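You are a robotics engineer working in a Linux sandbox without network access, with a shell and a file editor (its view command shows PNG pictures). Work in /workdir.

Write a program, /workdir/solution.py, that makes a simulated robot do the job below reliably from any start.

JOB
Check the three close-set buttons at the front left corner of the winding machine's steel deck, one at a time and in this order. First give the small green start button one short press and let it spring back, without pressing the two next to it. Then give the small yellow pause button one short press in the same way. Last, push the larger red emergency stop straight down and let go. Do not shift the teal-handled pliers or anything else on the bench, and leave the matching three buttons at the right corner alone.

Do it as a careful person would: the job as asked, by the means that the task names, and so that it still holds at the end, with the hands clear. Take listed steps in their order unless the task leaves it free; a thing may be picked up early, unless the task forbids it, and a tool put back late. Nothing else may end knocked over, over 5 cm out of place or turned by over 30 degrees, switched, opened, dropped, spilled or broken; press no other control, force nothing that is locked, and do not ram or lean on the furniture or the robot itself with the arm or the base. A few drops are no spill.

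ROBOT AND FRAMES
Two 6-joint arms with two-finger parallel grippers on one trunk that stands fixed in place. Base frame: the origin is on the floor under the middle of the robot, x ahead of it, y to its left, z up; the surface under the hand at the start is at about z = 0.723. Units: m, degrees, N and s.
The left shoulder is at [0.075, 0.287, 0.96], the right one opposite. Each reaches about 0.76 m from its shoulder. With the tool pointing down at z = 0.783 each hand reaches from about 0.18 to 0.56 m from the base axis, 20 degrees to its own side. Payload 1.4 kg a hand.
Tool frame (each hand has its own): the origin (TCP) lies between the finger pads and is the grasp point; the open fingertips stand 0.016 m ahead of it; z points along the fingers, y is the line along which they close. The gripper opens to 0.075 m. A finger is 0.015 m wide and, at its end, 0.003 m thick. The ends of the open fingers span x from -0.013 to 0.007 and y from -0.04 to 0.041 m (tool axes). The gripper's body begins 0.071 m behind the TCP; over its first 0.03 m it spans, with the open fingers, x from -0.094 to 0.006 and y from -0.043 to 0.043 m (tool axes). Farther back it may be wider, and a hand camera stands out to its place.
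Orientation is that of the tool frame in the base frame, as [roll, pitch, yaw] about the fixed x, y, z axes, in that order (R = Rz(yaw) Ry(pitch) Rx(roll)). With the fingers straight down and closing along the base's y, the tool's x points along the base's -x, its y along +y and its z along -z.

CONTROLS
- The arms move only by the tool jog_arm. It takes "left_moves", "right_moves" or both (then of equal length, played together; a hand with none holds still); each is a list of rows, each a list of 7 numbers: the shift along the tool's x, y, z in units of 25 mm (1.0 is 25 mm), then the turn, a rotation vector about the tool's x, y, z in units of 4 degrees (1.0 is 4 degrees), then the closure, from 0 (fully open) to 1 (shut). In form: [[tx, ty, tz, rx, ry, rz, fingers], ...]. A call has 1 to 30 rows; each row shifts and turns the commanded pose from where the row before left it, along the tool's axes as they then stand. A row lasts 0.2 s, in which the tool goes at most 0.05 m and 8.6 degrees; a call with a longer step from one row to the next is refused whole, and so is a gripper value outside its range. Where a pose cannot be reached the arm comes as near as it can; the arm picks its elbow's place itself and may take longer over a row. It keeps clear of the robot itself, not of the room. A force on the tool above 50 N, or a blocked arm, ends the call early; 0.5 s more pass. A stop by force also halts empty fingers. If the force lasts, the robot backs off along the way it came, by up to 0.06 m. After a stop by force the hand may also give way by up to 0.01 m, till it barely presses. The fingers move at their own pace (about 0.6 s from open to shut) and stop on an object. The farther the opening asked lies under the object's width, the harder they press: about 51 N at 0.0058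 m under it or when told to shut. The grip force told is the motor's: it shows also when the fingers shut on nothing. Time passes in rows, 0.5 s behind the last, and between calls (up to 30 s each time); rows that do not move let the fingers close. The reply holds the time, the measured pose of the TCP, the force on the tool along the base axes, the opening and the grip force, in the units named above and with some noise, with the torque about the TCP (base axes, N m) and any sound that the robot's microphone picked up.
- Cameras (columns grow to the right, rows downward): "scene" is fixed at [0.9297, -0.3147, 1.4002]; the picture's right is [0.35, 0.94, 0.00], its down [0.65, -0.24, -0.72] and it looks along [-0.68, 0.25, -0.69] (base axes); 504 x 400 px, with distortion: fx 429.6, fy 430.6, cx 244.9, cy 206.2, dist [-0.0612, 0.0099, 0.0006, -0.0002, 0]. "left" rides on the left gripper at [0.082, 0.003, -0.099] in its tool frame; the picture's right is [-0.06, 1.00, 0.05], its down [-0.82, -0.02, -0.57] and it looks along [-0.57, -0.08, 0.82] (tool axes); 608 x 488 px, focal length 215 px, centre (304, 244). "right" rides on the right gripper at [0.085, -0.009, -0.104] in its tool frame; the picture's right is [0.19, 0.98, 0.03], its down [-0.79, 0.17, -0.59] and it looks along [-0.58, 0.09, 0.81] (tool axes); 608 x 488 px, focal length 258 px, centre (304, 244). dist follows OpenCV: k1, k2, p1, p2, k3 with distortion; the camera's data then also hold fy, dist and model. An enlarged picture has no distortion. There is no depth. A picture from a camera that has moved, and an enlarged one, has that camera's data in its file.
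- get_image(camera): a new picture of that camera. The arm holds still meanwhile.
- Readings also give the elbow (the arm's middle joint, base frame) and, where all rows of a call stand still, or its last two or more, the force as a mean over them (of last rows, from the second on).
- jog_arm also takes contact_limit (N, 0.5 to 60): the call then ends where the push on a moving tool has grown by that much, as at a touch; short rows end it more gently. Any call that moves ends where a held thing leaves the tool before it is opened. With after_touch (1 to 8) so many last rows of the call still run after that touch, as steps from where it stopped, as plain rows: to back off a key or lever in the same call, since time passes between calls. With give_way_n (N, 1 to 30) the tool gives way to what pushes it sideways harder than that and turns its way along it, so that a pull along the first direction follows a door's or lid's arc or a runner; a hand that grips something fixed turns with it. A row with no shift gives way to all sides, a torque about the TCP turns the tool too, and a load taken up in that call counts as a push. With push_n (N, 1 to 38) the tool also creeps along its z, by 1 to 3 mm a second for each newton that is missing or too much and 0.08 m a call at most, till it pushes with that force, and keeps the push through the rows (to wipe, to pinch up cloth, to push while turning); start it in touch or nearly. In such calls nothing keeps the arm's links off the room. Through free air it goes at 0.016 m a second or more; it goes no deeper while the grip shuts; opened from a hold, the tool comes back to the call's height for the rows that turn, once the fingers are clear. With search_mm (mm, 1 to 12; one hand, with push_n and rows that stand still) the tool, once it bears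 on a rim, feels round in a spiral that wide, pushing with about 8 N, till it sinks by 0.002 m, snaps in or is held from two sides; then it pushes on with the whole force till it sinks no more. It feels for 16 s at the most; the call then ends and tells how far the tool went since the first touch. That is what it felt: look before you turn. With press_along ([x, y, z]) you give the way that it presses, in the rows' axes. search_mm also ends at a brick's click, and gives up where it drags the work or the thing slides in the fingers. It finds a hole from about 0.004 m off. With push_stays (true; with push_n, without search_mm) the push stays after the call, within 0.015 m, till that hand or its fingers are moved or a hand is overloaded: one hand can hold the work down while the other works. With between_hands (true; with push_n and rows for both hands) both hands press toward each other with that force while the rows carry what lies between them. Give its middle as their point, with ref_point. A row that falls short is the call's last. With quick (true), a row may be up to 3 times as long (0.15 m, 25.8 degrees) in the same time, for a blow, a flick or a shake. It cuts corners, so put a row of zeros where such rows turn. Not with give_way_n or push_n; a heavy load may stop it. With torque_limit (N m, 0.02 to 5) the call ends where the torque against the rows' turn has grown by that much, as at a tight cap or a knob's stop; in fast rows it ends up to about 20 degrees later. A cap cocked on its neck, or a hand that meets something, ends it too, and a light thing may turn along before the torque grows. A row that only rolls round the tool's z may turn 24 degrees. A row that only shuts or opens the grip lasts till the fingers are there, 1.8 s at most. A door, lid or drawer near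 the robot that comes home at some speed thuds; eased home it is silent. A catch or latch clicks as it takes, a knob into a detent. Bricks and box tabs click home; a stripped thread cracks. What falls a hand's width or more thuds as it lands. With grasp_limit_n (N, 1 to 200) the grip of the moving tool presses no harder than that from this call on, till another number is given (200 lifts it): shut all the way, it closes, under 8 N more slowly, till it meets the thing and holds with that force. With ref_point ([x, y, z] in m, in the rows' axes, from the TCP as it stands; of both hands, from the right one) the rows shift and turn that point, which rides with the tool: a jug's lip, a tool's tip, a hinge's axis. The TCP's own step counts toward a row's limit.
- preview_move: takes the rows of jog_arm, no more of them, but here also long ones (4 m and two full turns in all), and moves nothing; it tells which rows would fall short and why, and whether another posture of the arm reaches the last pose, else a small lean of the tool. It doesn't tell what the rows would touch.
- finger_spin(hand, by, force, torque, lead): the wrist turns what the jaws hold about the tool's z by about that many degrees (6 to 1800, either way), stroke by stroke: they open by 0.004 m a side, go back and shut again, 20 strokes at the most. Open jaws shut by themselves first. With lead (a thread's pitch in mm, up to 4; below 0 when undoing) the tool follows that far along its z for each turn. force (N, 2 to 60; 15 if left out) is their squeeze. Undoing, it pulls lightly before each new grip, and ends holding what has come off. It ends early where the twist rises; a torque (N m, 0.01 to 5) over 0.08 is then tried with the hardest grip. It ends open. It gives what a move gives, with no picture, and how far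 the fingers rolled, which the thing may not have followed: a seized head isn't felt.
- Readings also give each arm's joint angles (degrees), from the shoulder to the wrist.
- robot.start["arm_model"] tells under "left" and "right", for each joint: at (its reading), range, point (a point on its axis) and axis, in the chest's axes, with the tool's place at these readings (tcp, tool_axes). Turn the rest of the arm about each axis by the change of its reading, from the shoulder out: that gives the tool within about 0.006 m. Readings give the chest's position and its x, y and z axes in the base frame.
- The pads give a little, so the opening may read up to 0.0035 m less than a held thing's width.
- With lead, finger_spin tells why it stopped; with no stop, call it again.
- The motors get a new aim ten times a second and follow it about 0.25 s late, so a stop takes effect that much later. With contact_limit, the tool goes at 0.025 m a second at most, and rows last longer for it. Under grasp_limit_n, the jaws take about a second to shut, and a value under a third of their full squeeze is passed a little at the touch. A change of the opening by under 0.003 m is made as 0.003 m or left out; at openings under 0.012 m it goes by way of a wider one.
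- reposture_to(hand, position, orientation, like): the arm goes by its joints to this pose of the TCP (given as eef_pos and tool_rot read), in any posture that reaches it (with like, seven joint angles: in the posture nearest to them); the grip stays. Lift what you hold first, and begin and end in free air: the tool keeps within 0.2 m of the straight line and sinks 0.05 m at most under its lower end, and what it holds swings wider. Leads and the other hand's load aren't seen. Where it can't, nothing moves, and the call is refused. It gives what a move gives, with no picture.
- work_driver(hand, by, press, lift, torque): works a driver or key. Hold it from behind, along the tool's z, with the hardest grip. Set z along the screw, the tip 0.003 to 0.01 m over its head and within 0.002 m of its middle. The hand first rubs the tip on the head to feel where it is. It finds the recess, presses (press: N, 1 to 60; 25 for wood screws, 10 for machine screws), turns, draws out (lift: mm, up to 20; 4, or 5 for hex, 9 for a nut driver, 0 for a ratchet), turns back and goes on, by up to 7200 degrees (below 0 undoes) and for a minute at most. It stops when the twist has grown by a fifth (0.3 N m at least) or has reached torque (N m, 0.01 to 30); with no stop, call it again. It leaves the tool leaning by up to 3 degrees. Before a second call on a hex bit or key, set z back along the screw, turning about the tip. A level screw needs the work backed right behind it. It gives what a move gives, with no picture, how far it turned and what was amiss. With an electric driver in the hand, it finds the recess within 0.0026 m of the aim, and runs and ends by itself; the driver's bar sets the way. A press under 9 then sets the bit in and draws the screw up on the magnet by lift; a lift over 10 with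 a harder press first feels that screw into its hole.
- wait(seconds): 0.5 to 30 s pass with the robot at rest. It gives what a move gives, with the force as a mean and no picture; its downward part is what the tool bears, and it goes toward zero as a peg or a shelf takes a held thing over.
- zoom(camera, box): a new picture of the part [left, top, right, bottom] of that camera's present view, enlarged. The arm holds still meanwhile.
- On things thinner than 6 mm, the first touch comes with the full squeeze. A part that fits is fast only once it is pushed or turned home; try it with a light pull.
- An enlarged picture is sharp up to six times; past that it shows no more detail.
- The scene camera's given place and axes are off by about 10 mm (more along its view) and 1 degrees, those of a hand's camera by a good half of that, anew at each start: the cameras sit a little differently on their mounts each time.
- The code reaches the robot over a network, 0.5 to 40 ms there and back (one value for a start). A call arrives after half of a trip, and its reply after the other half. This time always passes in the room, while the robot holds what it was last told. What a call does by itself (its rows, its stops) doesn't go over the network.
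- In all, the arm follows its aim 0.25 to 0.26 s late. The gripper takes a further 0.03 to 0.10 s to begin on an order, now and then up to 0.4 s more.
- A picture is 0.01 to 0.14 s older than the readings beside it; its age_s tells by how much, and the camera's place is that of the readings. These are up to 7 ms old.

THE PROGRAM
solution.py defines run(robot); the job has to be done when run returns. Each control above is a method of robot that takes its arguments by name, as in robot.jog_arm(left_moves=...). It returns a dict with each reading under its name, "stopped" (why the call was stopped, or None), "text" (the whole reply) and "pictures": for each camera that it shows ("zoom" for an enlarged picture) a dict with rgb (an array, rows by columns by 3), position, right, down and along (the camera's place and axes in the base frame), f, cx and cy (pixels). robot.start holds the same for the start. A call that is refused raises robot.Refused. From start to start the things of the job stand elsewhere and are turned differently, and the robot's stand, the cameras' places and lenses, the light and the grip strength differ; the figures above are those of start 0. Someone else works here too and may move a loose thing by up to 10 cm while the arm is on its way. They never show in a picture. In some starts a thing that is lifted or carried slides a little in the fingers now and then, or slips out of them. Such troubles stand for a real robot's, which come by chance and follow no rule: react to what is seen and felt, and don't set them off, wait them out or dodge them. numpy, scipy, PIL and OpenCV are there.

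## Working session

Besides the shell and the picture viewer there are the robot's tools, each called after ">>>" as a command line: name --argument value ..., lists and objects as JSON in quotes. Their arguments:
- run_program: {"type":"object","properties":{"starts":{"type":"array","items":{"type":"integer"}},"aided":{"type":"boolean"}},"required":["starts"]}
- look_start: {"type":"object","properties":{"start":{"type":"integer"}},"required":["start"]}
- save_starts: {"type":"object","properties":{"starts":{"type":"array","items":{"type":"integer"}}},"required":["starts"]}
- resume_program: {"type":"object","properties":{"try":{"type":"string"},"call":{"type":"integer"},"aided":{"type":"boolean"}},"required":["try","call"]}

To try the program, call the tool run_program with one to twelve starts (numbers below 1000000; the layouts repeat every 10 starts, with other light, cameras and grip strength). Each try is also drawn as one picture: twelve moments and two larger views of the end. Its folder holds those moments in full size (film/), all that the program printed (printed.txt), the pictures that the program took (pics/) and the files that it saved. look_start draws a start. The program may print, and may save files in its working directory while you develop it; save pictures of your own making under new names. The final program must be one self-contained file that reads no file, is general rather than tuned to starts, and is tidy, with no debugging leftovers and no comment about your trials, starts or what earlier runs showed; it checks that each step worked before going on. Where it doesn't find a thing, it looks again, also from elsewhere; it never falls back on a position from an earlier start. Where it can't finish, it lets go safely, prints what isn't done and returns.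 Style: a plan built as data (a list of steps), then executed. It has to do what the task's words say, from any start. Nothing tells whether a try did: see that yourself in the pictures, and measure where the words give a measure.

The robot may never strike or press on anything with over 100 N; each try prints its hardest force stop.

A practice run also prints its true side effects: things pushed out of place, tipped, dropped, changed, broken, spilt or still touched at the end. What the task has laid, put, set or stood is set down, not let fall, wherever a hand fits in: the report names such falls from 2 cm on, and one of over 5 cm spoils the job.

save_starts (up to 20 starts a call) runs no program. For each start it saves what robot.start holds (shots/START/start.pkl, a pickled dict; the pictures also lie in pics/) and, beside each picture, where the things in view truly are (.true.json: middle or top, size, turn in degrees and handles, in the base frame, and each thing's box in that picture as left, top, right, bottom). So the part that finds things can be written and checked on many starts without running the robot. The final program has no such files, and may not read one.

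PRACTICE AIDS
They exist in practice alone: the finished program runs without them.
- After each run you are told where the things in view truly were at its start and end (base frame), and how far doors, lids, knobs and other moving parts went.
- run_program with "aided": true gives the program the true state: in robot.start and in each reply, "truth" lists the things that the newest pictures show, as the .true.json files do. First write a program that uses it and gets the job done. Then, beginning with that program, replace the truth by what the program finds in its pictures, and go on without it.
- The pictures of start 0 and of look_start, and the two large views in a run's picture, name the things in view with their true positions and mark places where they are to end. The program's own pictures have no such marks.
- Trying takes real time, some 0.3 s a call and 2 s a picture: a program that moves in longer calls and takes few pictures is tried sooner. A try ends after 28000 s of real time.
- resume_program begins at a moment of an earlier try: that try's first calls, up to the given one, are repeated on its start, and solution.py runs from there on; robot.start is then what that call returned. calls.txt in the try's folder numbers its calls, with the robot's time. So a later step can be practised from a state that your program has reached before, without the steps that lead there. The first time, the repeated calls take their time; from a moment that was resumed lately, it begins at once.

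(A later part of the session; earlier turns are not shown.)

>>> run_program --starts '[200,201,202,203,204,205,206,207,208,209]'

```text
start 200: the program ran to its end; ended at 46 s after 44 calls; force stops 0; side effects: none; picture: runs/012_start200/film.png
truly, at the start (base frame, m): left start button middle [0.463, -0.099, 0.732], slid to -0.0 (shut 0.0, open 0.004); left pause button middle [0.467, -0.044, 0.732], slid to -0.0 (shut 0.0, open 0.004); left emergency stop middle [0.49, -0.073, 0.741], slid to -0.0 (shut 0.0, open 0.005); cutting pliers middle [0.556, -0.1, 0.728], turned -130.0 degrees; wound stator middle [0.523, -0.261, 0.858], turned 127.0 degrees; grey spool stand middle [0.523, -0.287, 0.77], turned -95.0 degrees; left emergency stop head middle [0.49, -0.073, 0.746], turned to -0.0 degrees (shut 0.0, open 45.0); copper wire reel middle [0.308, -0.464, 0.776], turned 123.0 degrees; small green screwdriver middle [0.419, -0.43, 0.782], turned -14.0 degrees; cutting pliers handle middle [0.572, -0.114, 0.728], turned to -0.0 degrees (shut 0.0, open -28.0); orange wedge dish middle [0.51, -0.438, 0.728], turned -95.0 degrees
truly, at the end (base frame, m): left start button middle [0.463, -0.099, 0.732], slid to -0.0 (shut 0.0, open 0.004); left pause button middle [0.467, -0.044, 0.732], slid to -0.0 (shut 0.0, open 0.004); left emergency stop middle [0.49, -0.073, 0.737], slid to 0.0046 (shut 0.0, open 0.005); cutting pliers middle [0.556, -0.1, 0.728], turned -130.0 degrees; left emergency stop head middle [0.49, -0.073, 0.741], turned to -0.0 degrees (shut 0.0, open 45.0); wound stator middle [0.523, -0.261, 0.858], turned 127.0 degrees; cutting pliers handle middle [0.572, -0.114, 0.728], turned to -0.0 degrees (shut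 0.0, open -28.0); copper wire reel middle [0.308, -0.464, 0.776], turned 123.0 degrees; small green screwdriver middle [0.419, -0.43, 0.782], turned -14.0 degrees; grey spool stand middle [0.523, -0.287, 0.77], turned -95.0 degrees; long hex key middle [0.414, -0.528, 0.725], turned -152.0 degrees; orange wedge dish middle [0.51, -0.438, 0.728], turned -95.0 degrees; right start button middle [0.421, -0.553, 0.732], slid to -0.0 (shut 0.0, open 0.004); left wire guide carriage middle [0.701, -0.224, 0.78], slid to 0.0 (shut 0.0, open 0.029); slot liner middle [0.675, -0.408, 0.916], turned -81.0 degrees; short hex key middle [0.502, -0.504, 0.724], turned 169.0 degrees
truly, parts that move: left start button slides from 0 (shut) to 4 (open) mm: -0 at the start, -0 to -0 on the way, -0 at the end; left pause button slides from 0 (shut) to 4 (open) mm: -0 at the start, -0 to -0 on the way, -0 at the end; left emergency stop slides from 0 (shut) to 5 (open) mm: -0 at the start, -0 to 4.6 on the way, 4.6 at the end; left emergency stop head turns from 0 (shut) to 45 (open) degrees: -0 at the start, -0 to 0.1 on the way, -0 at the end; cutting pliers handle turns from 0 (shut) to -28 (open) degrees: -0 at the start, -0 to -0 on the way, -0 at the end; right start button slides from 0 (shut) to 4 (open) mm: -0 at the start, -0 to -0 on the way, -0 at the end; right emergency stop head turns from 0 (shut) to 45 (open) degrees: -0 at the start, -0 to -0 on the way, -0 at the end; right emergency stop slides from 0 (shut) to 5 (open) mm: -0 at the start, -0 to -0 on the way, -0 at the end
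Done.

start 201: the program ran to its end; ended at 45 s after 42 calls; force stops 1, the hardest at 50 N; side effects: none; picture: runs/012_start201/film.png
truly, at the start (base frame, m): left start button middle [0.649, -0.039, 0.83], slid to -0.0 (shut 0.0, open 0.004); left pause button middle [0.641, 0.023, 0.83], slid to -0.0 (shut 0.0, open 0.004); left emergency stop middle [0.673, -0.003, 0.84], slid to -0.0 (shut 0.0, open 0.005); cutting pliers middle [0.717, 0.0, 0.825], turned -86.0 degrees; dark paint tin middle [0.577, -0.251, 0.926], turned -97.0 degrees; insulation sheet middle [0.565, -0.26, 1.037], its own corners [[0.483, -0.211, 1.034], [0.537, -0.351, 1.034], [0.647, -0.309, 1.034], [0.593, -0.169, 1.036]], 100% lying open; paint tin lid middle [0.577, -0.251, 1.035], turned -97.0 degrees; small green screwdriver middle [0.647, -0.408, 0.828], turned 119.0 degrees; left emergency stop head middle [0.673, -0.003, 0.845], turned to -0.0 degrees (shut 0.0, open 45.0)
truly, at the end (base frame, m): left start button middle [0.649, -0.039, 0.83], slid to -0.0 (shut 0.0, open 0.004); left pause button middle [0.641, 0.023, 0.83], slid to -0.0 (shut 0.0, open 0.004); left emergency stop middle [0.673, -0.003, 0.835], slid to 0.0052 (shut 0.0, open 0.005); cutting pliers middle [0.717, 0.0, 0.825], turned -86.0 degrees; left emergency stop head middle [0.673, -0.003, 0.84], turned to -0.0 degrees (shut 0.0, open 45.0); cutting pliers handle middle [0.74, 0.001, 0.825], turned to -0.0 degrees (shut 0.0, open -28.0); dark paint tin middle [0.577, -0.251, 0.926], turned -97.0 degrees; insulation sheet middle [0.565, -0.26, 1.037], its own corners [[0.483, -0.211, 1.034], [0.537, -0.351, 1.034], [0.647, -0.309, 1.034], [0.593, -0.169, 1.036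]], 100% lying open; paint tin lid middle [0.577, -0.251, 1.035], turned -97.0 degrees; wound stator middle [0.751, -0.203, 0.971], turned 137.0 degrees; small green screwdriver middle [0.647, -0.408, 0.828], turned 119.0 degrees; grey spool stand middle [0.756, -0.232, 0.873], turned -84.0 degrees; left wire guide carriage middle [0.938, -0.124, 0.884], slid to 0.0 (shut 0.0, open 0.032)
truly, parts that move: left start button slides from 0 (shut) to 4 (open) mm: -0 at the start, -0 to -0 on the way, -0 at the end; left pause button slides from 0 (shut) to 4 (open) mm: -0 at the start, -0 to -0 on the way, -0 at the end; left emergency stop slides from 0 (shut) to 5 (open) mm: -0 at the start, -0 to 5.2 on the way, 5.2 at the end; left emergency stop head turns from 0 (shut) to 45 (open) degrees: -0 at the start, -0 to -0 on the way, -0 at the end; cutting pliers handle turns from 0 (shut) to -28 (open) degrees: -0 at the start, -0 to -0 on the way, -0 at the end; left wire guide carriage slides from 0 (shut) to 32 (open) mm: 0 at the start, 0 to 0 on the way, 0 at the end; left chuck screw turns from 0 (shut) to 360 (open) degrees: 0 at the start, 0 to 0 on the way, 0 at the end; left chuck turns from 0 (shut) to 360 (open) degrees: -0 at the start, -0 to -0 on the way, -0 at the end
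Done.

start 202: the program ran to its end; ended at 43 s after 43 calls; force stops 0; side effects: none; picture: runs/012_start202/film.png
truly, at the start (base frame, m): left start button middle [0.433, -0.038, 0.713], slid to -0.0 (shut 0.0, open 0.004); left pause button middle [0.439, 0.017, 0.713], slid to -0.0 (shut 0.0, open 0.004); left emergency stop middle [0.461, -0.012, 0.722], slid to -0.0 (shut 0.0, open 0.005); cutting pliers middle [0.53, -0.04, 0.709], turned 77.0 degrees; wound stator middle [0.488, -0.197, 0.835], turned 125.0 degrees; grey spool stand middle [0.487, -0.222, 0.75], turned -96.0 degrees; left emergency stop head middle [0.461, -0.012, 0.726], turned to -0.0 degrees (shut 0.0, open 45.0); cutting pliers handle middle [0.51, -0.035, 0.708], turned to -0.0 degrees (shut 0.0, open -28.0); small green screwdriver middle [0.369, -0.373, 0.711], turned 46.0 degrees; orange wedge dish middle [0.47, -0.37, 0.709], turned -96.0 degrees; left wire guide carriage middle [0.662, -0.166, 0.76], slid to 0.0 (shut 0.0, open 0.028); long hex key middle [0.412, -0.452, 0.706], turned 165.0 degrees; short hex key middle [0.461, -0.434, 0.705], turned 168.0 degrees; shiny stator middle [0.697, -0.169, 0.807], turned -85.0 degrees; slot liner clump middle [0.655, -0.372, 0.875], turned -93.0 degrees; right start button middle [0.38, -0.48, 0.713], slid to -0.0 (shut 0.0, open 0.004)
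truly, at the end (base frame, m): left start button middle [0.433, -0.038, 0.713], slid to -0.0 (shut 0.0, open 0.004); left pause button middle [0.439, 0.017, 0.713], slid to -0.0 (shut 0.0, open 0.004); left emergency stop middle [0.461, -0.012, 0.717], slid to 0.0045 (shut 0.0, open 0.005); cutting pliers middle [0.53, -0.04, 0.709], turned 77.0 degrees; wound stator middle [0.488, -0.197, 0.835], turned 125.0 degrees; left emergency stop head middle [0.461, -0.012, 0.721], turned to -0.0 degrees (shut 0.0, open 45.0); cutting pliers handle middle [0.51, -0.035, 0.708], turned to -0.0 degrees (shut 0.0, open -28.0); grey spool stand middle [0.487, -0.222, 0.75], turned -96.0 degrees; small green screwdriver middle [0.369, -0.373, 0.711], turned 46.0 degrees; orange wedge dish middle [0.47, -0.37, 0.709], turned -96.0 degrees; long hex key middle [0.412, -0.452, 0.706], turned 165.0 degrees; right start button middle [0.38, -0.48, 0.713], slid to -0.0 (shut 0.0, open 0.004); short hex key middle [0.461, -0.434, 0.705], turned 168.0 degrees; rusty wound stator middle [0.462, -0.481, 0.76], turned -165.0 degrees; right emergency stop head middle [0.401, -0.509, 0.726], turned to -0.0 degrees (shut 0.0, open 45.0); right emergency stop middle [0.401, -0.509, 0.722], slid to -0.0 (shut 0.0, open 0.005)
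truly, parts that move: left start button slides from 0 (shut) to 4 (open) mm: -0 at the start, -0 to -0 on the way, -0 at the end; left pause button slides from 0 (shut) to 4 (open) mm: -0 at the start, -0 to -0 on the way, -0 at the end; left emergency stop slides from 0 (shut) to 5 (open) mm: -0 at the start, -0 to 4.5 on the way, 4.5 at the end; left emergency stop head turns from 0 (shut) to 45 (open) degrees: -0 at the start, -0 to -0 on the way, -0 at the end; cutting pliers handle turns from 0 (shut) to -28 (open) degrees: -0 at the start, -0 to -0 on the way, -0 at the end; left wire guide carriage slides from 0 (shut) to 28 (open) mm: 0 at the start, 0 to 0 on the way, 0 at the end; right start button slides from 0 (shut) to 4 (open) mm: -0 at the start, -0 to -0 on the way, -0 at the end; right emergency stop head turns from 0 (shut) to 45 (open) degrees: -0 at the start, -0 to -0 on the way, -0 at the end
Done.

start 203: the program ran to its end; ended at 41 s after 42 calls; force stops 0; side effects: none; picture: runs/012_start203/film.png
truly, at the start (base frame, m): left start button middle [0.514, 0.001, 0.721], slid to -0.0 (shut 0.0, open 0.004); left pause button middle [0.511, 0.056, 0.721], slid to -0.0 (shut 0.0, open 0.004); cutting pliers middle [0.578, 0.013, 0.717], turned -103.0 degrees; left emergency stop head middle [0.538, 0.03, 0.734], turned to -0.0 degrees (shut 0.0, open 45.0); wound stator middle [0.594, -0.15, 0.845], turned 134.0 degrees; cutting pliers handle middle [0.598, 0.008, 0.717], turned to -0.0 degrees (shut 0.0, open -28.0); grey spool stand middle [0.597, -0.175, 0.759], turned -87.0 degrees
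truly, at the end (base frame, m): left start button middle [0.514, 0.001, 0.721], slid to -0.0 (shut 0.0, open 0.004); left pause button middle [0.511, 0.056, 0.721], slid to -0.0 (shut 0.0, open 0.004); left emergency stop middle [0.538, 0.03, 0.726], slid to 0.0045 (shut 0.0, open 0.005); cutting pliers middle [0.578, 0.013, 0.717], turned -103.0 degrees; left emergency stop head middle [0.538, 0.03, 0.73], turned to -0.0 degrees (shut 0.0, open 45.0); cutting pliers handle middle [0.598, 0.008, 0.717], turned to -0.0 degrees (shut 0.0, open -28.0); wound stator middle [0.594, -0.15, 0.845], turned 134.0 degrees; grey spool stand middle [0.597, -0.175, 0.759], turned -87.0 degrees; left wire guide carriage middle [0.763, -0.091, 0.769], slid to 0.0 (shut 0.0, open 0.028); shiny stator middle [0.798, -0.089, 0.817], turned -76.0 degrees; left chuck middle [0.798, -0.089, 0.76], turned to -0.0 degrees (shut 0.0, open 360.0)
truly, parts that move: left start button slides from 0 (shut) to 4 (open) mm: -0 at the start, -0 to -0 on the way, -0 at the end; left pause button slides from 0 (shut) to 4 (open) mm: -0 at the start, -0 to -0 on the way, -0 at the end; left emergency stop head turns from 0 (shut) to 45 (open) degrees: -0 at the start, -0 to -0 on the way, -0 at the end; cutting pliers handle turns from 0 (shut) to -28 (open) degrees: -0 at the start, -0 to -0 on the way, -0 at the end; left emergency stop slides from 0 (shut) to 5 (open) mm: -0 at the start, -0 to 4.5 on the way, 4.5 at the end; left wire guide carriage slides from 0 (shut) to 28 (open) mm: 0 at the start, 0 to 0 on the way, 0 at the end; left chuck turns from 0 (shut) to 360 (open) degrees: 0 at the start, 0 to 0 on the way, -0 at the end; left winding flyer turns from 0 (shut) to 360 (open) degrees: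 -0 at the start, -0 to -0 on the way, -0 at the end
Done.

start 204: the program ran to its end; ended at 44 s after 43 calls; force stops 0; side effects: none; picture: runs/012_start204/film.png
truly, at the start (base frame, m): left start button middle [0.448, -0.102, 0.755], slid to -0.0 (shut 0.0, open 0.004); left pause button middle [0.453, -0.046, 0.755], slid to -0.0 (shut 0.0, open 0.004); cutting pliers middle [0.588, -0.101, 0.75], turned 44.0 degrees; wound stator middle [0.509, -0.266, 0.882], turned 126.0 degrees; left emergency stop head middle [0.476, -0.075, 0.768], turned to -0.0 degrees (shut 0.0, open 45.0); grey spool stand middle [0.509, -0.293, 0.793], turned -95.0 degrees; small green screwdriver middle [0.388, -0.442, 0.752], turned 50.0 degrees; cutting pliers handle middle [0.573, -0.085, 0.75], turned to -0.0 degrees (shut 0.0, open -28.0); orange wedge dish middle [0.495, -0.447, 0.751], turned -95.0 degrees
truly, at the end (base frame, m): left start button middle [0.448, -0.102, 0.755], slid to -0.0 (shut 0.0, open 0.004); left pause button middle [0.453, -0.046, 0.755], slid to -0.0 (shut 0.0, open 0.004); left emergency stop middle [0.476, -0.075, 0.759], slid to 0.0047 (shut 0.0, open 0.005); cutting pliers middle [0.588, -0.101, 0.75], turned 44.0 degrees; left emergency stop head middle [0.476, -0.075, 0.763], turned to -0.0 degrees (shut 0.0, open 45.0); wound stator middle [0.509, -0.266, 0.882], turned 126.0 degrees; cutting pliers handle middle [0.573, -0.085, 0.75], turned to -0.0 degrees (shut 0.0, open -28.0); grey spool stand middle [0.509, -0.293, 0.793], turned -95.0 degrees; small green screwdriver middle [0.388, -0.442, 0.752], turned 50.0 degrees; orange wedge dish middle [0.495, -0.447, 0.751], turned -95.0 degrees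; long hex key middle [0.421, -0.539, 0.747], turned -148.0 degrees; right start button middle [0.405, -0.563, 0.755], slid to -0.0 (shut 0.0, open 0.004); left wire guide carriage middle [0.689, -0.23, 0.804], slid to 0.0 (shut 0.0, open 0.029); slot liner middle [0.662, -0.461, 0.94], turned -99.0 degrees; right emergency stop head middle [0.427, -0.592, 0.768], turned to -0.0 degrees (shut 0.0, open 45.0); rusty wound stator middle [0.49, -0.562, 0.804], turned -164.0 degrees
truly, parts that move: left start button slides from 0 (shut) to 4 (open) mm: -0 at the start, -0 to -0 on the way, -0 at the end; left pause button slides from 0 (shut) to 4 (open) mm: -0 at the start, -0 to -0 on the way, -0 at the end; left emergency stop head turns from 0 (shut) to 45 (open) degrees: -0 at the start, -0 to -0 on the way, -0 at the end; cutting pliers handle turns from 0 (shut) to -28 (open) degrees: -0 at the start, -0 to -0 on the way, -0 at the end; left emergency stop slides from 0 (shut) to 5 (open) mm: -0 at the start, -0 to 4.7 on the way, 4.7 at the end; right start button slides from 0 (shut) to 4 (open) mm: -0 at the start, -0 to -0 on the way, -0 at the end; right emergency stop head turns from 0 (shut) to 45 (open) degrees: -0 at the start, -0 to -0 on the way, -0 at the end; left wire guide carriage slides from 0 (shut) to 29 (open) mm: 0 at the start, 0 to 0 on the way, 0 at the end
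Done.

start 205: the program ran to its end; ended at 41 s after 41 calls; force stops 0; side effects: none; picture: runs/012_start205/film.png
truly, at the start (base frame, m): left start button middle [0.441, -0.002, 0.719], slid to -0.0 (shut 0.0, open 0.004); left pause button middle [0.442, 0.053, 0.719], slid to -0.0 (shut 0.0, open 0.004); left emergency stop middle [0.467, 0.026, 0.728], slid to -0.0 (shut 0.0, open 0.005); cutting pliers middle [0.536, 0.012, 0.715], turned -78.0 degrees; wound stator middle [0.51, -0.156, 0.842], turned 130.0 degrees; grey spool stand middle [0.511, -0.182, 0.756], turned -91.0 degrees; left emergency stop head middle [0.467, 0.026, 0.732], turned to -0.0 degrees (shut 0.0, open 45.0); small green screwdriver middle [0.393, -0.312, 0.717], turned 82.0 degrees; cutting pliers handle middle [0.556, 0.016, 0.714], turned to -0.0 degrees (shut 0.0, open -28.0); orange wedge dish middle [0.507, -0.332, 0.715], turned -91.0 degrees; slot liner middle [0.668, -0.292, 0.899], turned -78.0 degrees; left wire guide carriage middle [0.682, -0.11, 0.766], slid to 0.0 (shut 0.0, open 0.028); long hex key middle [0.45, -0.417, 0.712], turned -165.0 degrees; slot liner middle [0.692, -0.287, 0.899], turned -71.0 degrees; shiny stator middle [0.717, -0.11, 0.814], turned -80.0 degrees; right start button middle [0.427, -0.449, 0.719], slid to -0.0 (shut 0.0, open 0.004)
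truly, at the end (base frame, m): left start button middle [0.441, -0.002, 0.719], slid to -0.0 (shut 0.0, open 0.004); left pause button middle [0.442, 0.053, 0.719], slid to -0.0 (shut 0.0, open 0.004); left emergency stop middle [0.467, 0.026, 0.723], slid to 0.0045 (shut 0.0, open 0.005); cutting pliers middle [0.536, 0.012, 0.715], turned -78.0 degrees; left emergency stop head middle [0.467, 0.026, 0.727], turned to -0.0 degrees (shut 0.0, open 45.0); wound stator middle [0.51, -0.156, 0.842], turned 130.0 degrees; small green screwdriver middle [0.393, -0.312, 0.717], turned 82.0 degrees; grey spool stand middle [0.511, -0.182, 0.756], turned -91.0 degrees; cutting pliers handle middle [0.556, 0.016, 0.714], turned to -0.0 degrees (shut 0.0, open -28.0); orange wedge dish middle [0.507, -0.332, 0.715], turned -91.0 degrees; long hex key middle [0.45, -0.417, 0.712], turned -165.0 degrees; right start button middle [0.427, -0.449, 0.719], slid to -0.0 (shut 0.0, open 0.004); slot liner middle [0.668, -0.292, 0.899], turned -78.0 degrees; right emergency stop head middle [0.451, -0.476, 0.732], turned to -0.0 degrees (shut 0.0, open 45.0); rusty wound stator middle [0.509, -0.443, 0.766], turned -160.0 degrees; right emergency stop middle [0.451, -0.476, 0.728], slid to -0.0 (shut 0.0, open 0.005)
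truly, parts that move: left start button slides from 0 (shut) to 4 (open) mm: -0 at the start, -0 to -0 on the way, -0 at the end; left pause button slides from 0 (shut) to 4 (open) mm: -0 at the start, -0 to -0 on the way, -0 at the end; left emergency stop slides from 0 (shut) to 5 (open) mm: -0 at the start, -0 to 4.5 on the way, 4.5 at the end; left emergency stop head turns from 0 (shut) to 45 (open) degrees: -0 at the start, -0 to 0.2 on the way, -0 at the end; cutting pliers handle turns from 0 (shut) to -28 (open) degrees: -0 at the start, -0 to -0 on the way, -0 at the end; left wire guide carriage slides from 0 (shut) to 28 (open) mm: 0 at the start, 0 to 0 on the way, 0 at the end; right start button slides from 0 (shut) to 4 (open) mm: -0 at the start, -0 to -0 on the way, -0 at the end; right emergency stop head turns from 0 (shut) to 45 (open) degrees: -0 at the start, -0 to -0 on the way, -0 at the end
Done.

start 206: the program ran to its end; ended at 45 s after 43 calls; force stops 0; side effects: none; picture: runs/012_start206/film.png
truly, at the start (base frame, m): left start button middle [0.557, -0.036, 0.824], slid to -0.0 (shut 0.0, open 0.004); left pause button middle [0.558, 0.027, 0.824], slid to -0.0 (shut 0.0, open 0.004); left emergency stop middle [0.586, -0.004, 0.834], slid to -0.0 (shut 0.0, open 0.005); cutting pliers middle [0.656, -0.013, 0.819], turned -51.0 degrees; small green screwdriver middle [0.542, -0.399, 0.822], turned 102.0 degrees; grey spool stand middle [0.637, -0.243, 0.866], turned -91.0 degrees; wound stator middle [0.636, -0.213, 0.965], turned 130.0 degrees; orange wedge dish middle [0.632, -0.414, 0.819], turned -91.0 degrees; long hex key middle [0.594, -0.507, 0.815], turned -175.0 degrees; right start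 button middle [0.54, -0.549, 0.824], slid to -0.0 (shut 0.0, open 0.004); right emergency stop head middle [0.567, -0.58, 0.838], turned to -0.0 degrees (shut 0.0, open 45.0); right emergency stop middle [0.567, -0.58, 0.834], slid to -0.0 (shut 0.0, open 0.005); right pause button middle [0.534, -0.612, 0.824], slid to -0.0 (shut 0.0, open 0.004); rusty wound stator middle [0.634, -0.542, 0.878], turned -160.0 degrees; left emergency stop head middle [0.586, -0.004, 0.838], turned to -0.0 degrees (shut 0.0, open 45.0); cutting pliers handle middle [0.674, 0.001, 0.818], turned to -0.0 degrees (shut 0.0, open -28.0)
truly, at the end (base frame, m): left start button middle [0.557, -0.036, 0.824], slid to -0.0 (shut 0.0, open 0.004); left pause button middle [0.558, 0.027, 0.824], slid to -0.0 (shut 0.0, open 0.004); left emergency stop middle [0.586, -0.004, 0.829], slid to 0.0052 (shut 0.0, open 0.005); cutting pliers middle [0.656, -0.013, 0.819], turned -51.0 degrees; small green screwdriver middle [0.542, -0.399, 0.822], turned 102.0 degrees; left emergency stop head middle [0.586, -0.004, 0.833], turned to -0.0 degrees (shut 0.0, open 45.0); grey spool stand middle [0.637, -0.243, 0.866], turned -91.0 degrees; wound stator middle [0.636, -0.213, 0.965], turned 130.0 degrees; orange wedge dish middle [0.632, -0.414, 0.819], turned -91.0 degrees; cutting pliers handle middle [0.674, 0.001, 0.818], turned to -0.0 degrees (shut 0.0, open -28.0); long hex key middle [0.594, -0.507, 0.815], turned -175.0 degrees; right start button middle [0.54, -0.549, 0.824], slid to -0.0 (shut 0.0, open 0.004); right emergency stop head middle [0.567, -0.58, 0.838], turned to -0.0 degrees (shut 0.0, open 45.0); right emergency stop middle [0.567, -0.58, 0.834], slid to -0.0 (shut 0.0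, open 0.005); right pause button middle [0.534, -0.612, 0.824], slid to -0.0 (shut 0.0, open 0.004); rusty wound stator middle [0.634, -0.542, 0.878], turned -160.0 degrees
truly, parts that move: left start button slides from 0 (shut) to 4 (open) mm: -0 at the start, -0 to -0 on the way, -0 at the end; left pause button slides from 0 (shut) to 4 (open) mm: -0 at the start, -0 to -0 on the way, -0 at the end; left emergency stop slides from 0 (shut) to 5 (open) mm: -0 at the start, -0 to 5.2 on the way, 5.2 at the end; right start button slides from 0 (shut) to 4 (open) mm: -0 at the start, -0 to -0 on the way, -0 at the end; right emergency stop head turns from 0 (shut) to 45 (open) degrees: -0 at the start, -0 to -0 on the way, -0 at the end; right emergency stop slides from 0 (shut) to 5 (open) mm: -0 at the start, -0 to -0 on the way, -0 at the end; right pause button slides from 0 (shut) to 4 (open) mm: -0 at the start, -0 to -0 on the way, -0 at the end; left emergency stop head turns from 0 (shut) to 45 (open) degrees: -0 at the start, -0 to -0 on the way, -0 at the end
Done.

start 207: the program ran to its end; ended at 44 s after 40 calls; force stops 0; side effects: none; picture: runs/012_start207/film.png
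truly, at the start (base frame, m): left start button middle [0.6, -0.043, 0.835], slid to -0.0 (shut 0.0, open 0.004); left pause button middle [0.605, 0.019, 0.835], slid to -0.0 (shut 0.0, open 0.004); left emergency stop middle [0.631, -0.014, 0.845], slid to -0.0 (shut 0.0, open 0.005); cutting pliers middle [0.678, -0.053, 0.83], turned 44.0 degrees; funnel middle [0.432, -0.416, 0.891], turned 62.0 degrees; small green screwdriver middle [0.547, -0.404, 0.899], turned -16.0 degrees; grey spool stand middle [0.665, -0.254, 0.877], turned -95.0 degrees; wound stator middle [0.666, -0.224, 0.975], turned 126.0 degrees; long hex key middle [0.609, -0.524, 0.827], turned 158.0 degrees; right emergency stop head middle [0.574, -0.584, 0.85], turned to -0.0 degrees (shut 0.0, open 45.0); right pause button middle [0.539, -0.613, 0.835], slid to -0.0 (shut 0.0, open 0.004); rusty wound stator middle [0.643, -0.55, 0.889], turned -164.0 degrees; left emergency stop head middle [0.631, -0.014, 0.85], turned to -0.0 degrees (shut 0.0, open 45.0); cutting pliers handle middle [0.662, -0.035, 0.83], turned to -0.0 degrees (shut 0.0, open -28.0)
truly, at the end (base frame, m): left start button middle [0.6, -0.043, 0.835], slid to -0.0 (shut 0.0, open 0.004); left pause button middle [0.605, 0.019, 0.835], slid to -0.0 (shut 0.0, open 0.004); left emergency stop middle [0.631, -0.014, 0.84], slid to 0.0051 (shut 0.0, open 0.005); cutting pliers middle [0.678, -0.053, 0.83], turned 44.0 degrees; funnel middle [0.432, -0.416, 0.891], turned 62.0 degrees; small green screwdriver middle [0.547, -0.404, 0.899], turned -16.0 degrees; left emergency stop head middle [0.631, -0.014, 0.845], turned to -0.0 degrees (shut 0.0, open 45.0); cutting pliers handle middle [0.662, -0.035, 0.83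], turned to -0.0 degrees (shut 0.0, open -28.0); grey spool stand middle [0.665, -0.254, 0.877], turned -95.0 degrees; wound stator middle [0.666, -0.224, 0.975], turned 126.0 degrees; long hex key middle [0.609, -0.524, 0.827], turned 158.0 degrees; right emergency stop head middle [0.574, -0.584, 0.85], turned to -0.0 degrees (shut 0.0, open 45.0); right pause button middle [0.539, -0.613, 0.835], slid to -0.0 (shut 0.0, open 0.004); rusty wound stator middle [0.643, -0.55, 0.889], turned -164.0 degrees
truly, parts that move: left start button slides from 0 (shut) to 4 (open) mm: -0 at the start, -0 to -0 on the way, -0 at the end; left pause button slides from 0 (shut) to 4 (open) mm: -0 at the start, -0 to -0 on the way, -0 at the end; left emergency stop slides from 0 (shut) to 5 (open) mm: -0 at the start, -0 to 5.1 on the way, 5.1 at the end; right emergency stop head turns from 0 (shut) to 45 (open) degrees: -0 at the start, -0 to -0 on the way, -0 at the end; right pause button slides from 0 (shut) to 4 (open) mm: -0 at the start, -0 to -0 on the way, -0 at the end; left emergency stop head turns from 0 (shut) to 45 (open) degrees: -0 at the start, -0 to -0 on the way, -0 at the end; cutting pliers handle turns from 0 (shut) to -28 (open) degrees: -0 at the start, -0 to -0 on the way, -0 at the end; left wire guide carriage slides from 0 (shut) to 32 (open) mm: 0 at the start, 0 to 0 on the way, 0 at the end
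Done.

start 208: the program ran to its end; ended at 45 s after 42 calls; force stops 0; side effects: none; picture: runs/012_start208/film.png
truly, at the start (base frame, m): left start button middle [0.469, -0.064, 0.722], slid to -0.0 (shut 0.0, open 0.004); left pause button middle [0.47, -0.009, 0.722], slid to -0.0 (shut 0.0, open 0.004); left emergency stop middle [0.494, -0.036, 0.731], slid to -0.0 (shut 0.0, open 0.005); cutting pliers middle [0.606, -0.054, 0.718], turned 90.0 degrees; wound stator middle [0.538, -0.22, 0.846], turned 130.0 degrees; grey spool stand middle [0.539, -0.245, 0.76], turned -91.0 degrees; left emergency stop head middle [0.494, -0.036, 0.735], turned to -0.0 degrees (shut 0.0, open 45.0); small green screwdriver middle [0.426, -0.435, 0.721], turned 72.0 degrees; orange wedge dish middle [0.535, -0.396, 0.718], turned -91.0 degrees; cutting pliers handle middle [0.585, -0.053, 0.718], turned to -0.0 degrees (shut 0.0, open -28.0); long hex key middle [0.501, -0.477, 0.715], turned -175.0 degrees; right start button middle [0.454, -0.514, 0.722], slid to -0.0 (shut 0.0, open 0.004); short hex key middle [0.531, -0.461, 0.714], turned 173.0 degrees; slot liner middle [0.697, -0.399, 0.904], turned -95.0 degrees; rusty wound stator middle [0.537, -0.507, 0.77], turned -160.0 degrees; right emergency stop head middle [0.478, -0.541, 0.735], turned to -0.0 degrees (shut 0.0, open 45.0)
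truly, at the end (base frame, m): left start button middle [0.469, -0.064, 0.722], slid to -0.0 (shut 0.0, open 0.004); left pause button middle [0.47, -0.009, 0.722], slid to -0.0 (shut 0.0, open 0.004); left emergency stop middle [0.494, -0.036, 0.727], slid to 0.0045 (shut 0.0, open 0.005); cutting pliers middle [0.606, -0.054, 0.718], turned 90.0 degrees; left emergency stop head middle [0.494, -0.036, 0.731], turned to -0.0 degrees (shut 0.0, open 45.0); wound stator middle [0.538, -0.22, 0.846], turned 130.0 degrees; cutting pliers handle middle [0.585, -0.053, 0.718], turned to -0.0 degrees (shut 0.0, open -28.0); grey spool stand middle [0.539, -0.245, 0.76], turned -91.0 degrees; small green screwdriver middle [0.426, -0.435, 0.721], turned 72.0 degrees; orange wedge dish middle [0.535, -0.396, 0.718], turned -91.0 degrees; long hex key middle [0.501, -0.477, 0.715], turned -175.0 degrees; right start button middle [0.454, -0.514, 0.722], slid to -0.0 (shut 0.0, open 0.004); right emergency stop head middle [0.478, -0.541, 0.735], turned to -0.0 degrees (shut 0.0, open 45.0); right emergency stop middle [0.478, -0.541, 0.731], slid to -0.0 (shut 0.0, open 0.005); rusty wound stator middle [0.537, -0.507, 0.77], turned -160.0 degrees; slot liner middle [0.697, -0.399, 0.904], turned -95.0 degrees
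truly, parts that move: left start button slides from 0 (shut) to 4 (open) mm: -0 at the start, -0 to -0 on the way, -0 at the end; left pause button slides from 0 (shut) to 4 (open) mm: -0 at the start, -0 to -0 on the way, -0 at the end; left emergency stop slides from 0 (shut) to 5 (open) mm: -0 at the start, -0 to 4.5 on the way, 4.5 at the end; left emergency stop head turns from 0 (shut) to 45 (open) degrees: -0 at the start, -0 to -0 on the way, -0 at the end; cutting pliers handle turns from 0 (shut) to -28 (open) degrees: -0 at the start, -0 to -0 on the way, -0 at the end; right start button slides from 0 (shut) to 4 (open) mm: -0 at the start, -0 to -0 on the way, -0 at the end; right emergency stop head turns from 0 (shut) to 45 (open) degrees: -0 at the start, -0 to -0 on the way, -0 at the end; right emergency stop slides from 0 (shut) to 5 (open) mm: -0 at the start, -0 to -0 on the way, -0 at the end
Done.

start 209: the program ran to its end; ended at 40 s after 38 calls; force stops 0; side effects: none; picture: runs/012_start209/film.png
truly, at the start (base frame, m): left start button middle [0.472, -0.074, 0.711], slid to -0.0 (shut 0.0, open 0.004); left pause button middle [0.473, -0.02, 0.711], slid to -0.0 (shut 0.0, open 0.004); left emergency stop middle [0.497, -0.047, 0.72], slid to -0.0 (shut 0.0, open 0.005); cutting pliers middle [0.595, -0.052, 0.707], turned -87.0 degrees; wound stator middle [0.539, -0.228, 0.833], turned 130.0 degrees; left emergency stop head middle [0.497, -0.047, 0.724], turned to -0.0 degrees (shut 0.0, open 45.0); grey spool stand middle [0.54, -0.253, 0.748], turned -92.0 degrees; small green screwdriver middle [0.436, -0.406, 0.71], turned 75.0 degrees; cutting pliers handle middle [0.615, -0.051, 0.707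], turned to -0.0 degrees (shut 0.0, open -28.0)
truly, at the end (base frame, m): left start button middle [0.472, -0.074, 0.711], slid to -0.0 (shut 0.0, open 0.004); left pause button middle [0.473, -0.02, 0.711], slid to -0.0 (shut 0.0, open 0.004); left emergency stop middle [0.497, -0.047, 0.716], slid to 0.0045 (shut 0.0, open 0.005); cutting pliers middle [0.595, -0.052, 0.707], turned -87.0 degrees; left emergency stop head middle [0.497, -0.047, 0.72], turned to -0.0 degrees (shut 0.0, open 45.0); wound stator middle [0.539, -0.228, 0.833], turned 130.0 degrees; cutting pliers handle middle [0.615, -0.051, 0.707], turned to -0.0 degrees (shut 0.0, open -28.0); grey spool stand middle [0.54, -0.253, 0.748], turned -92.0 degrees; small green screwdriver middle [0.436, -0.406, 0.71], turned 75.0 degrees; left wire guide carriage middle [0.709, -0.183, 0.758], slid to 0.0 (shut 0.0, open 0.028); shiny stator middle [0.744, -0.184, 0.805], turned -80.0 degrees; orange wedge dish middle [0.552, -0.401, 0.707], turned -94.0 degrees; left chuck middle [0.743, -0.184, 0.749], turned to -0.0 degrees (shut 0.0, open 360.0); slot liner middle [0.692, -0.36, 0.892], turned -78.0 degrees
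truly, parts that move: left start button slides from 0 (shut) to 4 (open) mm: -0 at the start, -0 to -0 on the way, -0 at the end; left pause button slides from 0 (shut) to 4 (open) mm: -0 at the start, -0 to -0 on the way, -0 at the end; left emergency stop slides from 0 (shut) to 5 (open) mm: -0 at the start, -0 to 4.6 on the way, 4.5 at the end; left emergency stop head turns from 0 (shut) to 45 (open) degrees: -0 at the start, -0 to -0 on the way, -0 at the end; cutting pliers handle turns from 0 (shut) to -28 (open) degrees: -0 at the start, -0 to -0 on the way, -0 at the end; left wire guide carriage slides from 0 (shut) to 28 (open) mm: 0 at the start, 0 to 0 on the way, 0 at the end; left chuck turns from 0 (shut) to 360 (open) degrees: 0 at the start, 0 to 0 on the way, -0 at the end; left machine cupboard door turns from 0 (shut) to 75 (open) degrees: 0 at the start, 0 to 0 on the way, 0 at the end
Done.
```

```bash
cd /workdir && ls runs/012_start201 runs/012_start201/film runs/012_start201/pics | head -80; cat runs/012_start201/calls.txt | cut -c1-220; cat runs/012_start201/printed.txt
```

```text
runs/012_start201:
calls.txt
film
film.png
pics
printed.txt
solution.py

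runs/012_start201/film:
00_0s.png
01_0s.png
02_6s.png
03_6s.png
04_11s.png
05_17s.png
06_24s.png
07_30s.png
08_36s.png
09_36s.png
10_41s.png
11_45s.png

runs/012_start201/pics:
000_left.json
000_left.png
000_right.json
000_right.png
000_scene.json
000_scene.png
001_scene.json
001_scene.png
002_zoom.json
002_zoom.png
007_zoom.json
007_zoom.png
011_zoom.json
011_zoom.png
013_zoom.json
013_zoom.png
015_zoom.json
015_zoom.png
018_zoom.json
018_zoom.png
020_zoom.json
020_zoom.png
022_zoom.json
022_zoom.png
025_zoom.json
025_zoom.png
027_zoom.json
027_zoom.png
029_zoom.json
029_zoom.png
032_zoom.json
032_zoom.png
034_zoom.json
034_zoom.png
036_zoom.json
036_zoom.png
048_zoom.json
048_zoom.png
1 0.0 s get_image
2 0.1 s zoom
3 1.7 s jog_arm
4 5.8 s jog_arm
5 7.8 s jog_arm
6 7.8 s zoom
7 9.6 s jog_arm
8 10.9 s jog_arm
9 10.9 s zoom
10 12.6 s jog_arm
11 12.6 s zoom
12 15.5 s jog_arm
13 15.5 s zoom
14 17.4 s jog_arm
15 17.4 s zoom
16 19.0 s jog_arm
17 19.0 s zoom
18 21.8 s jog_arm
19 21.8 s zoom
20 23.8 s jog_arm
21 23.8 s zoom
22 25.4 s jog_arm
23 25.4 s zoom
24 28.2 s jog_arm
25 28.2 s zoom
26 30.1 s jog_arm
27 30.1 s zoom
28 31.7 s jog_arm
29 31.7 s zoom
30 32.7 s jog_arm
31 32.7 s zoom
32 33.5 s jog_arm
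33 34.6 s jog_arm
34 35.7 s jog_arm
35 36.9 s jog_arm
36 38.0 s jog_arm
37 39.1 s jog_arm
38 40.2 s jog_arm
39 41.0 s jog_arm
40 42.3 s jog_arm
41 42.3 s zoom
42 44.6 s jog_arm
Done.
```

View /workdir/runs/012_start201/film.png

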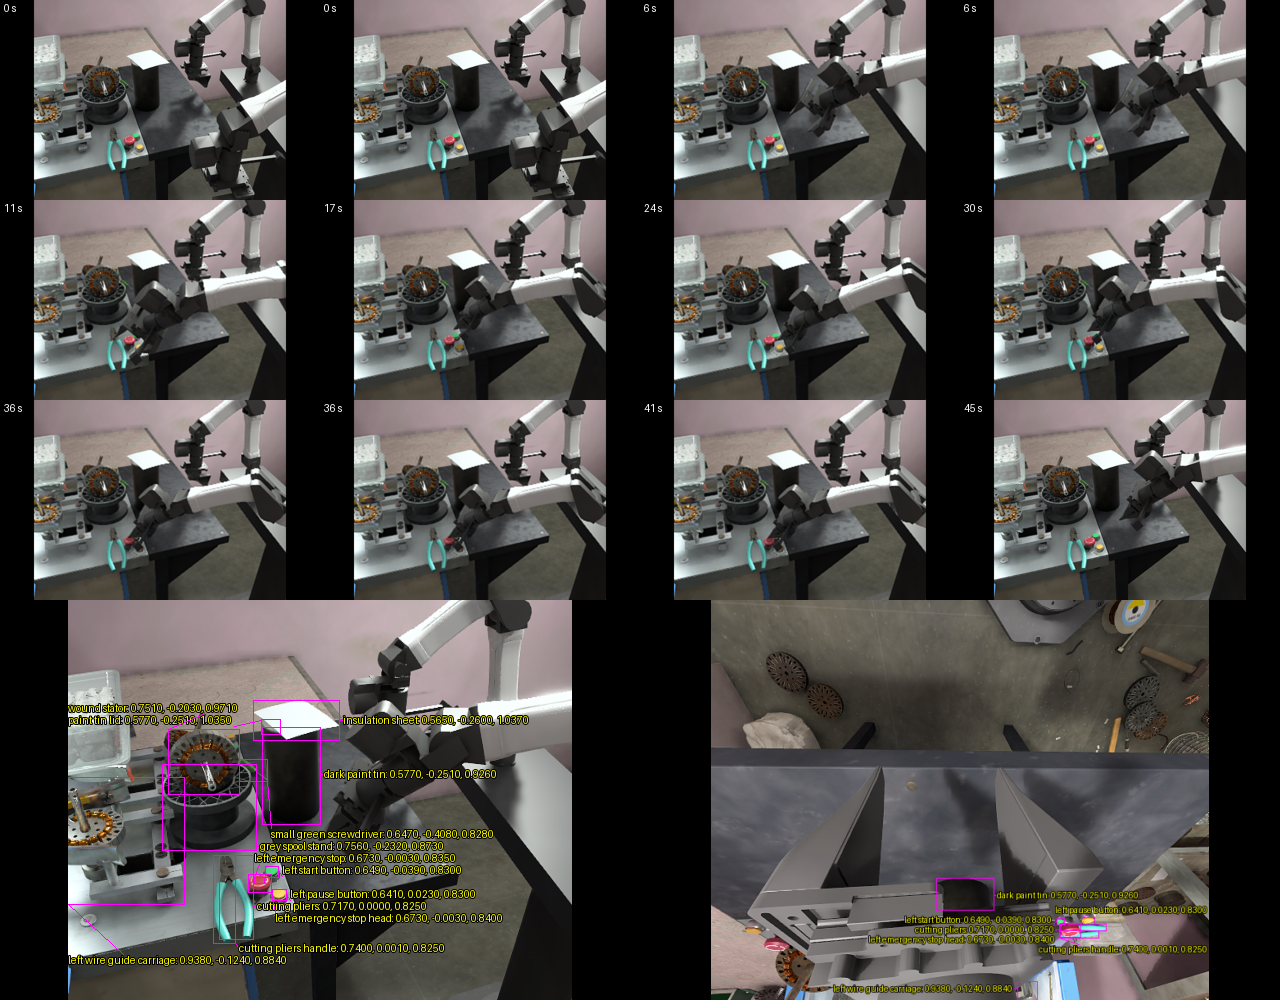

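```bash
cd /workdir && cat > sheet2.py <<'E'
import sys,glob,os,numpy as np,cv2
rows=[]
for d in sys.argv[2:]:
    calls=[l.split() for l in open(d+'/calls.txt')]
    t=[float(c[1]) for c in calls]; k=[c[3] for c in calls]
    zs=sorted(glob.glob(d+'/pics/*_zoom.png'))
    zi=[i for i in range(len(k)) if k[i]=='zoom']
    assert len(zs)==len(zi),(len(zs),len(zi))
    dur=[(i,round(t[i]-t[i-1],1)) for i in range(1,len(k)) if k[i]=='jog_arm']
    print(os.path.basename(d),' '.join(('z' if k[i]=='zoom' else 'I' if k[i]=='get_image' else '%.1f'%(t[i]-t[i-1])) for i in range(len(k))))
E
python3 sheet2.py x runs/012_start20*
```

```text
012_start200 I z 1.7 0.9 4.1 2.2 z 1.7 1.3 z 1.8 z 2.6 z 1.8 z 1.4 z 2.6 z 2.1 z 1.7 z 2.6 z 1.8 z 1.6 z 1.1 z 0.9 0.9 0.9 0.9 1.0 0.9 1.0 0.9 0.9 2.1 z 2.2
012_start201 I z 1.6 4.1 2.0 z 1.8 1.3 z 1.7 z 2.9 z 1.9 z 1.6 z 2.8 z 2.0 z 1.6 z 2.8 z 1.9 z 1.6 z 1.0 z 0.8 1.1 1.1 1.2 1.1 1.1 1.1 0.8 1.3 z 2.3
012_start202 I z 1.8 0.9 4.0 2.1 z 1.5 1.4 z 1.7 z 2.5 z 1.8 z 1.4 z 1.0 z 2.6 z 2.1 z 1.4 z 2.7 z 1.8 z 1.6 z 0.8 1.0 0.7 0.7 0.7 0.7 0.8 0.7 2.1 z 2.1
012_start203 I z 1.0 3.9 2.0 z 1.5 1.3 z 1.7 z 2.6 z 1.6 z 1.4 z 2.7 z 2.0 z 1.4 z 2.6 z 1.6 z 1.4 z 1.0 z 0.8 0.9 1.0 0.9 0.8 0.9 0.9 1.0 2.0 z 2.1
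012_start204 I z 1.4 0.9 4.1 2.2 z 1.4 1.3 z 1.8 z 2.5 z 1.9 z 1.4 z 1.0 z 2.7 z 2.0 z 1.4 z 2.7 z 1.8 z 1.6 z 0.9 1.0 0.9 0.9 0.9 0.9 0.9 1.0 2.1 z 2.2
012_start205 I z 1.6 0.9 3.8 2.1 z 1.2 1.4 z 1.7 z 2.4 z 1.8 z 1.4 z 2.7 z 2.0 z 1.4 z 2.6 z 1.8 z 1.4 z 1.0 0.8 0.7 0.7 0.7 0.7 0.8 0.7 2.1 z 2.1
012_start206 I z 1.6 4.0 2.1 z 1.4 1.4 z 1.9 z 2.7 z 1.9 z 1.6 z 2.7 z 2.0 z 1.4 z 2.6 z 1.8 z 1.5 z 1.0 z 0.9 1.0 0.9 0.9 1.0 0.9 0.9 1.0 0.9 2.1 z 2.3
012_start207 I z 1.6 4.1 2.2 z 1.7 1.4 z 1.9 z 3.0 z 1.8 z 1.4 z 2.9 z 2.0 z 1.7 z 2.9 z 1.9 z 1.4 z 0.9 0.9 1.1 0.9 1.0 1.0 0.9 0.9 2.2 z 2.3
012_start208 I z 1.3 0.9 4.1 2.2 z 1.4 1.3 z 1.8 z 2.5 z 1.8 z 1.4 z 2.6 z 1.9 z 1.7 z 2.6 z 1.9 z 1.7 z 1.1 0.9 1.0 0.9 0.9 1.0 0.9 0.9 1.2 2.1 z 2.1
012_start209 I z 1.2 0.9 4.1 2.3 z 1.4 1.3 z 1.8 z 2.5 z 1.9 z 1.4 z 2.7 z 2.0 z 1.4 z 2.7 z 1.8 z 1.7 z 0.8 0.9 0.9 1.0 0.9 1.7 z 2.2
```

```bash
cd /workdir && cat > sheet2.py <<'E'
import sys,glob,os,numpy as np,cv2
rows=[]
for d in sys.argv[2:]:
    calls=[l.split() for l in open(d+'/calls.txt')]
    t=[float(c[1]) for c in calls]; k=[c[3] for c in calls]
    zs=sorted(glob.glob(d+'/pics/*_zoom.png'))
    zi=[i for i in range(len(k)) if k[i]=='zoom']
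    pic=dict(zip(zi,zs))
    longs=[i for i in range(1,len(k)-1) if k[i]=='jog_arm' and k[i-1]=='zoom' and k[i+1]=='zoom' and t[i]-t[i-1]>2.35]
    strokes=longs[1:]
    print(os.path.basename(d),'strokes',len(strokes),[t[i] for i in strokes])
    ims=[pic[i-1] for i in strokes[:2]]+[zs[-2],zs[-1]]
    ims=[cv2.resize(cv2.imread(p),(240,192),interpolation=cv2.INTER_AREA) for p in ims]
    cv2.putText(ims[0],d[-3:],(4,18),0,0.6,(255,0,255),2)
    rows.append(np.hstack(ims))
h=(len(rows)+1)//2
cv2.imwrite(sys.argv[1],np.hstack([np.vstack(rows[:h]),np.full((192*h,10,3),255,np.uint8),np.vstack(rows[h:])]))
E
python3 sheet2.py /tmp/sheet200.png runs/012_start20*
```

```text
012_start200 strokes 2 [22.4, 28.8]
012_start201 strokes 2 [21.8, 28.2]
012_start202 strokes 2 [22.9, 29.1]
012_start203 strokes 2 [19.8, 25.8]
012_start204 strokes 2 [22.7, 28.8]
012_start205 strokes 2 [21.3, 27.4]
012_start206 strokes 2 [21.5, 27.6]
012_start207 strokes 2 [22.1, 28.7]
012_start208 strokes 2 [21.6, 27.8]
012_start209 strokes 2 [21.6, 27.7]
```

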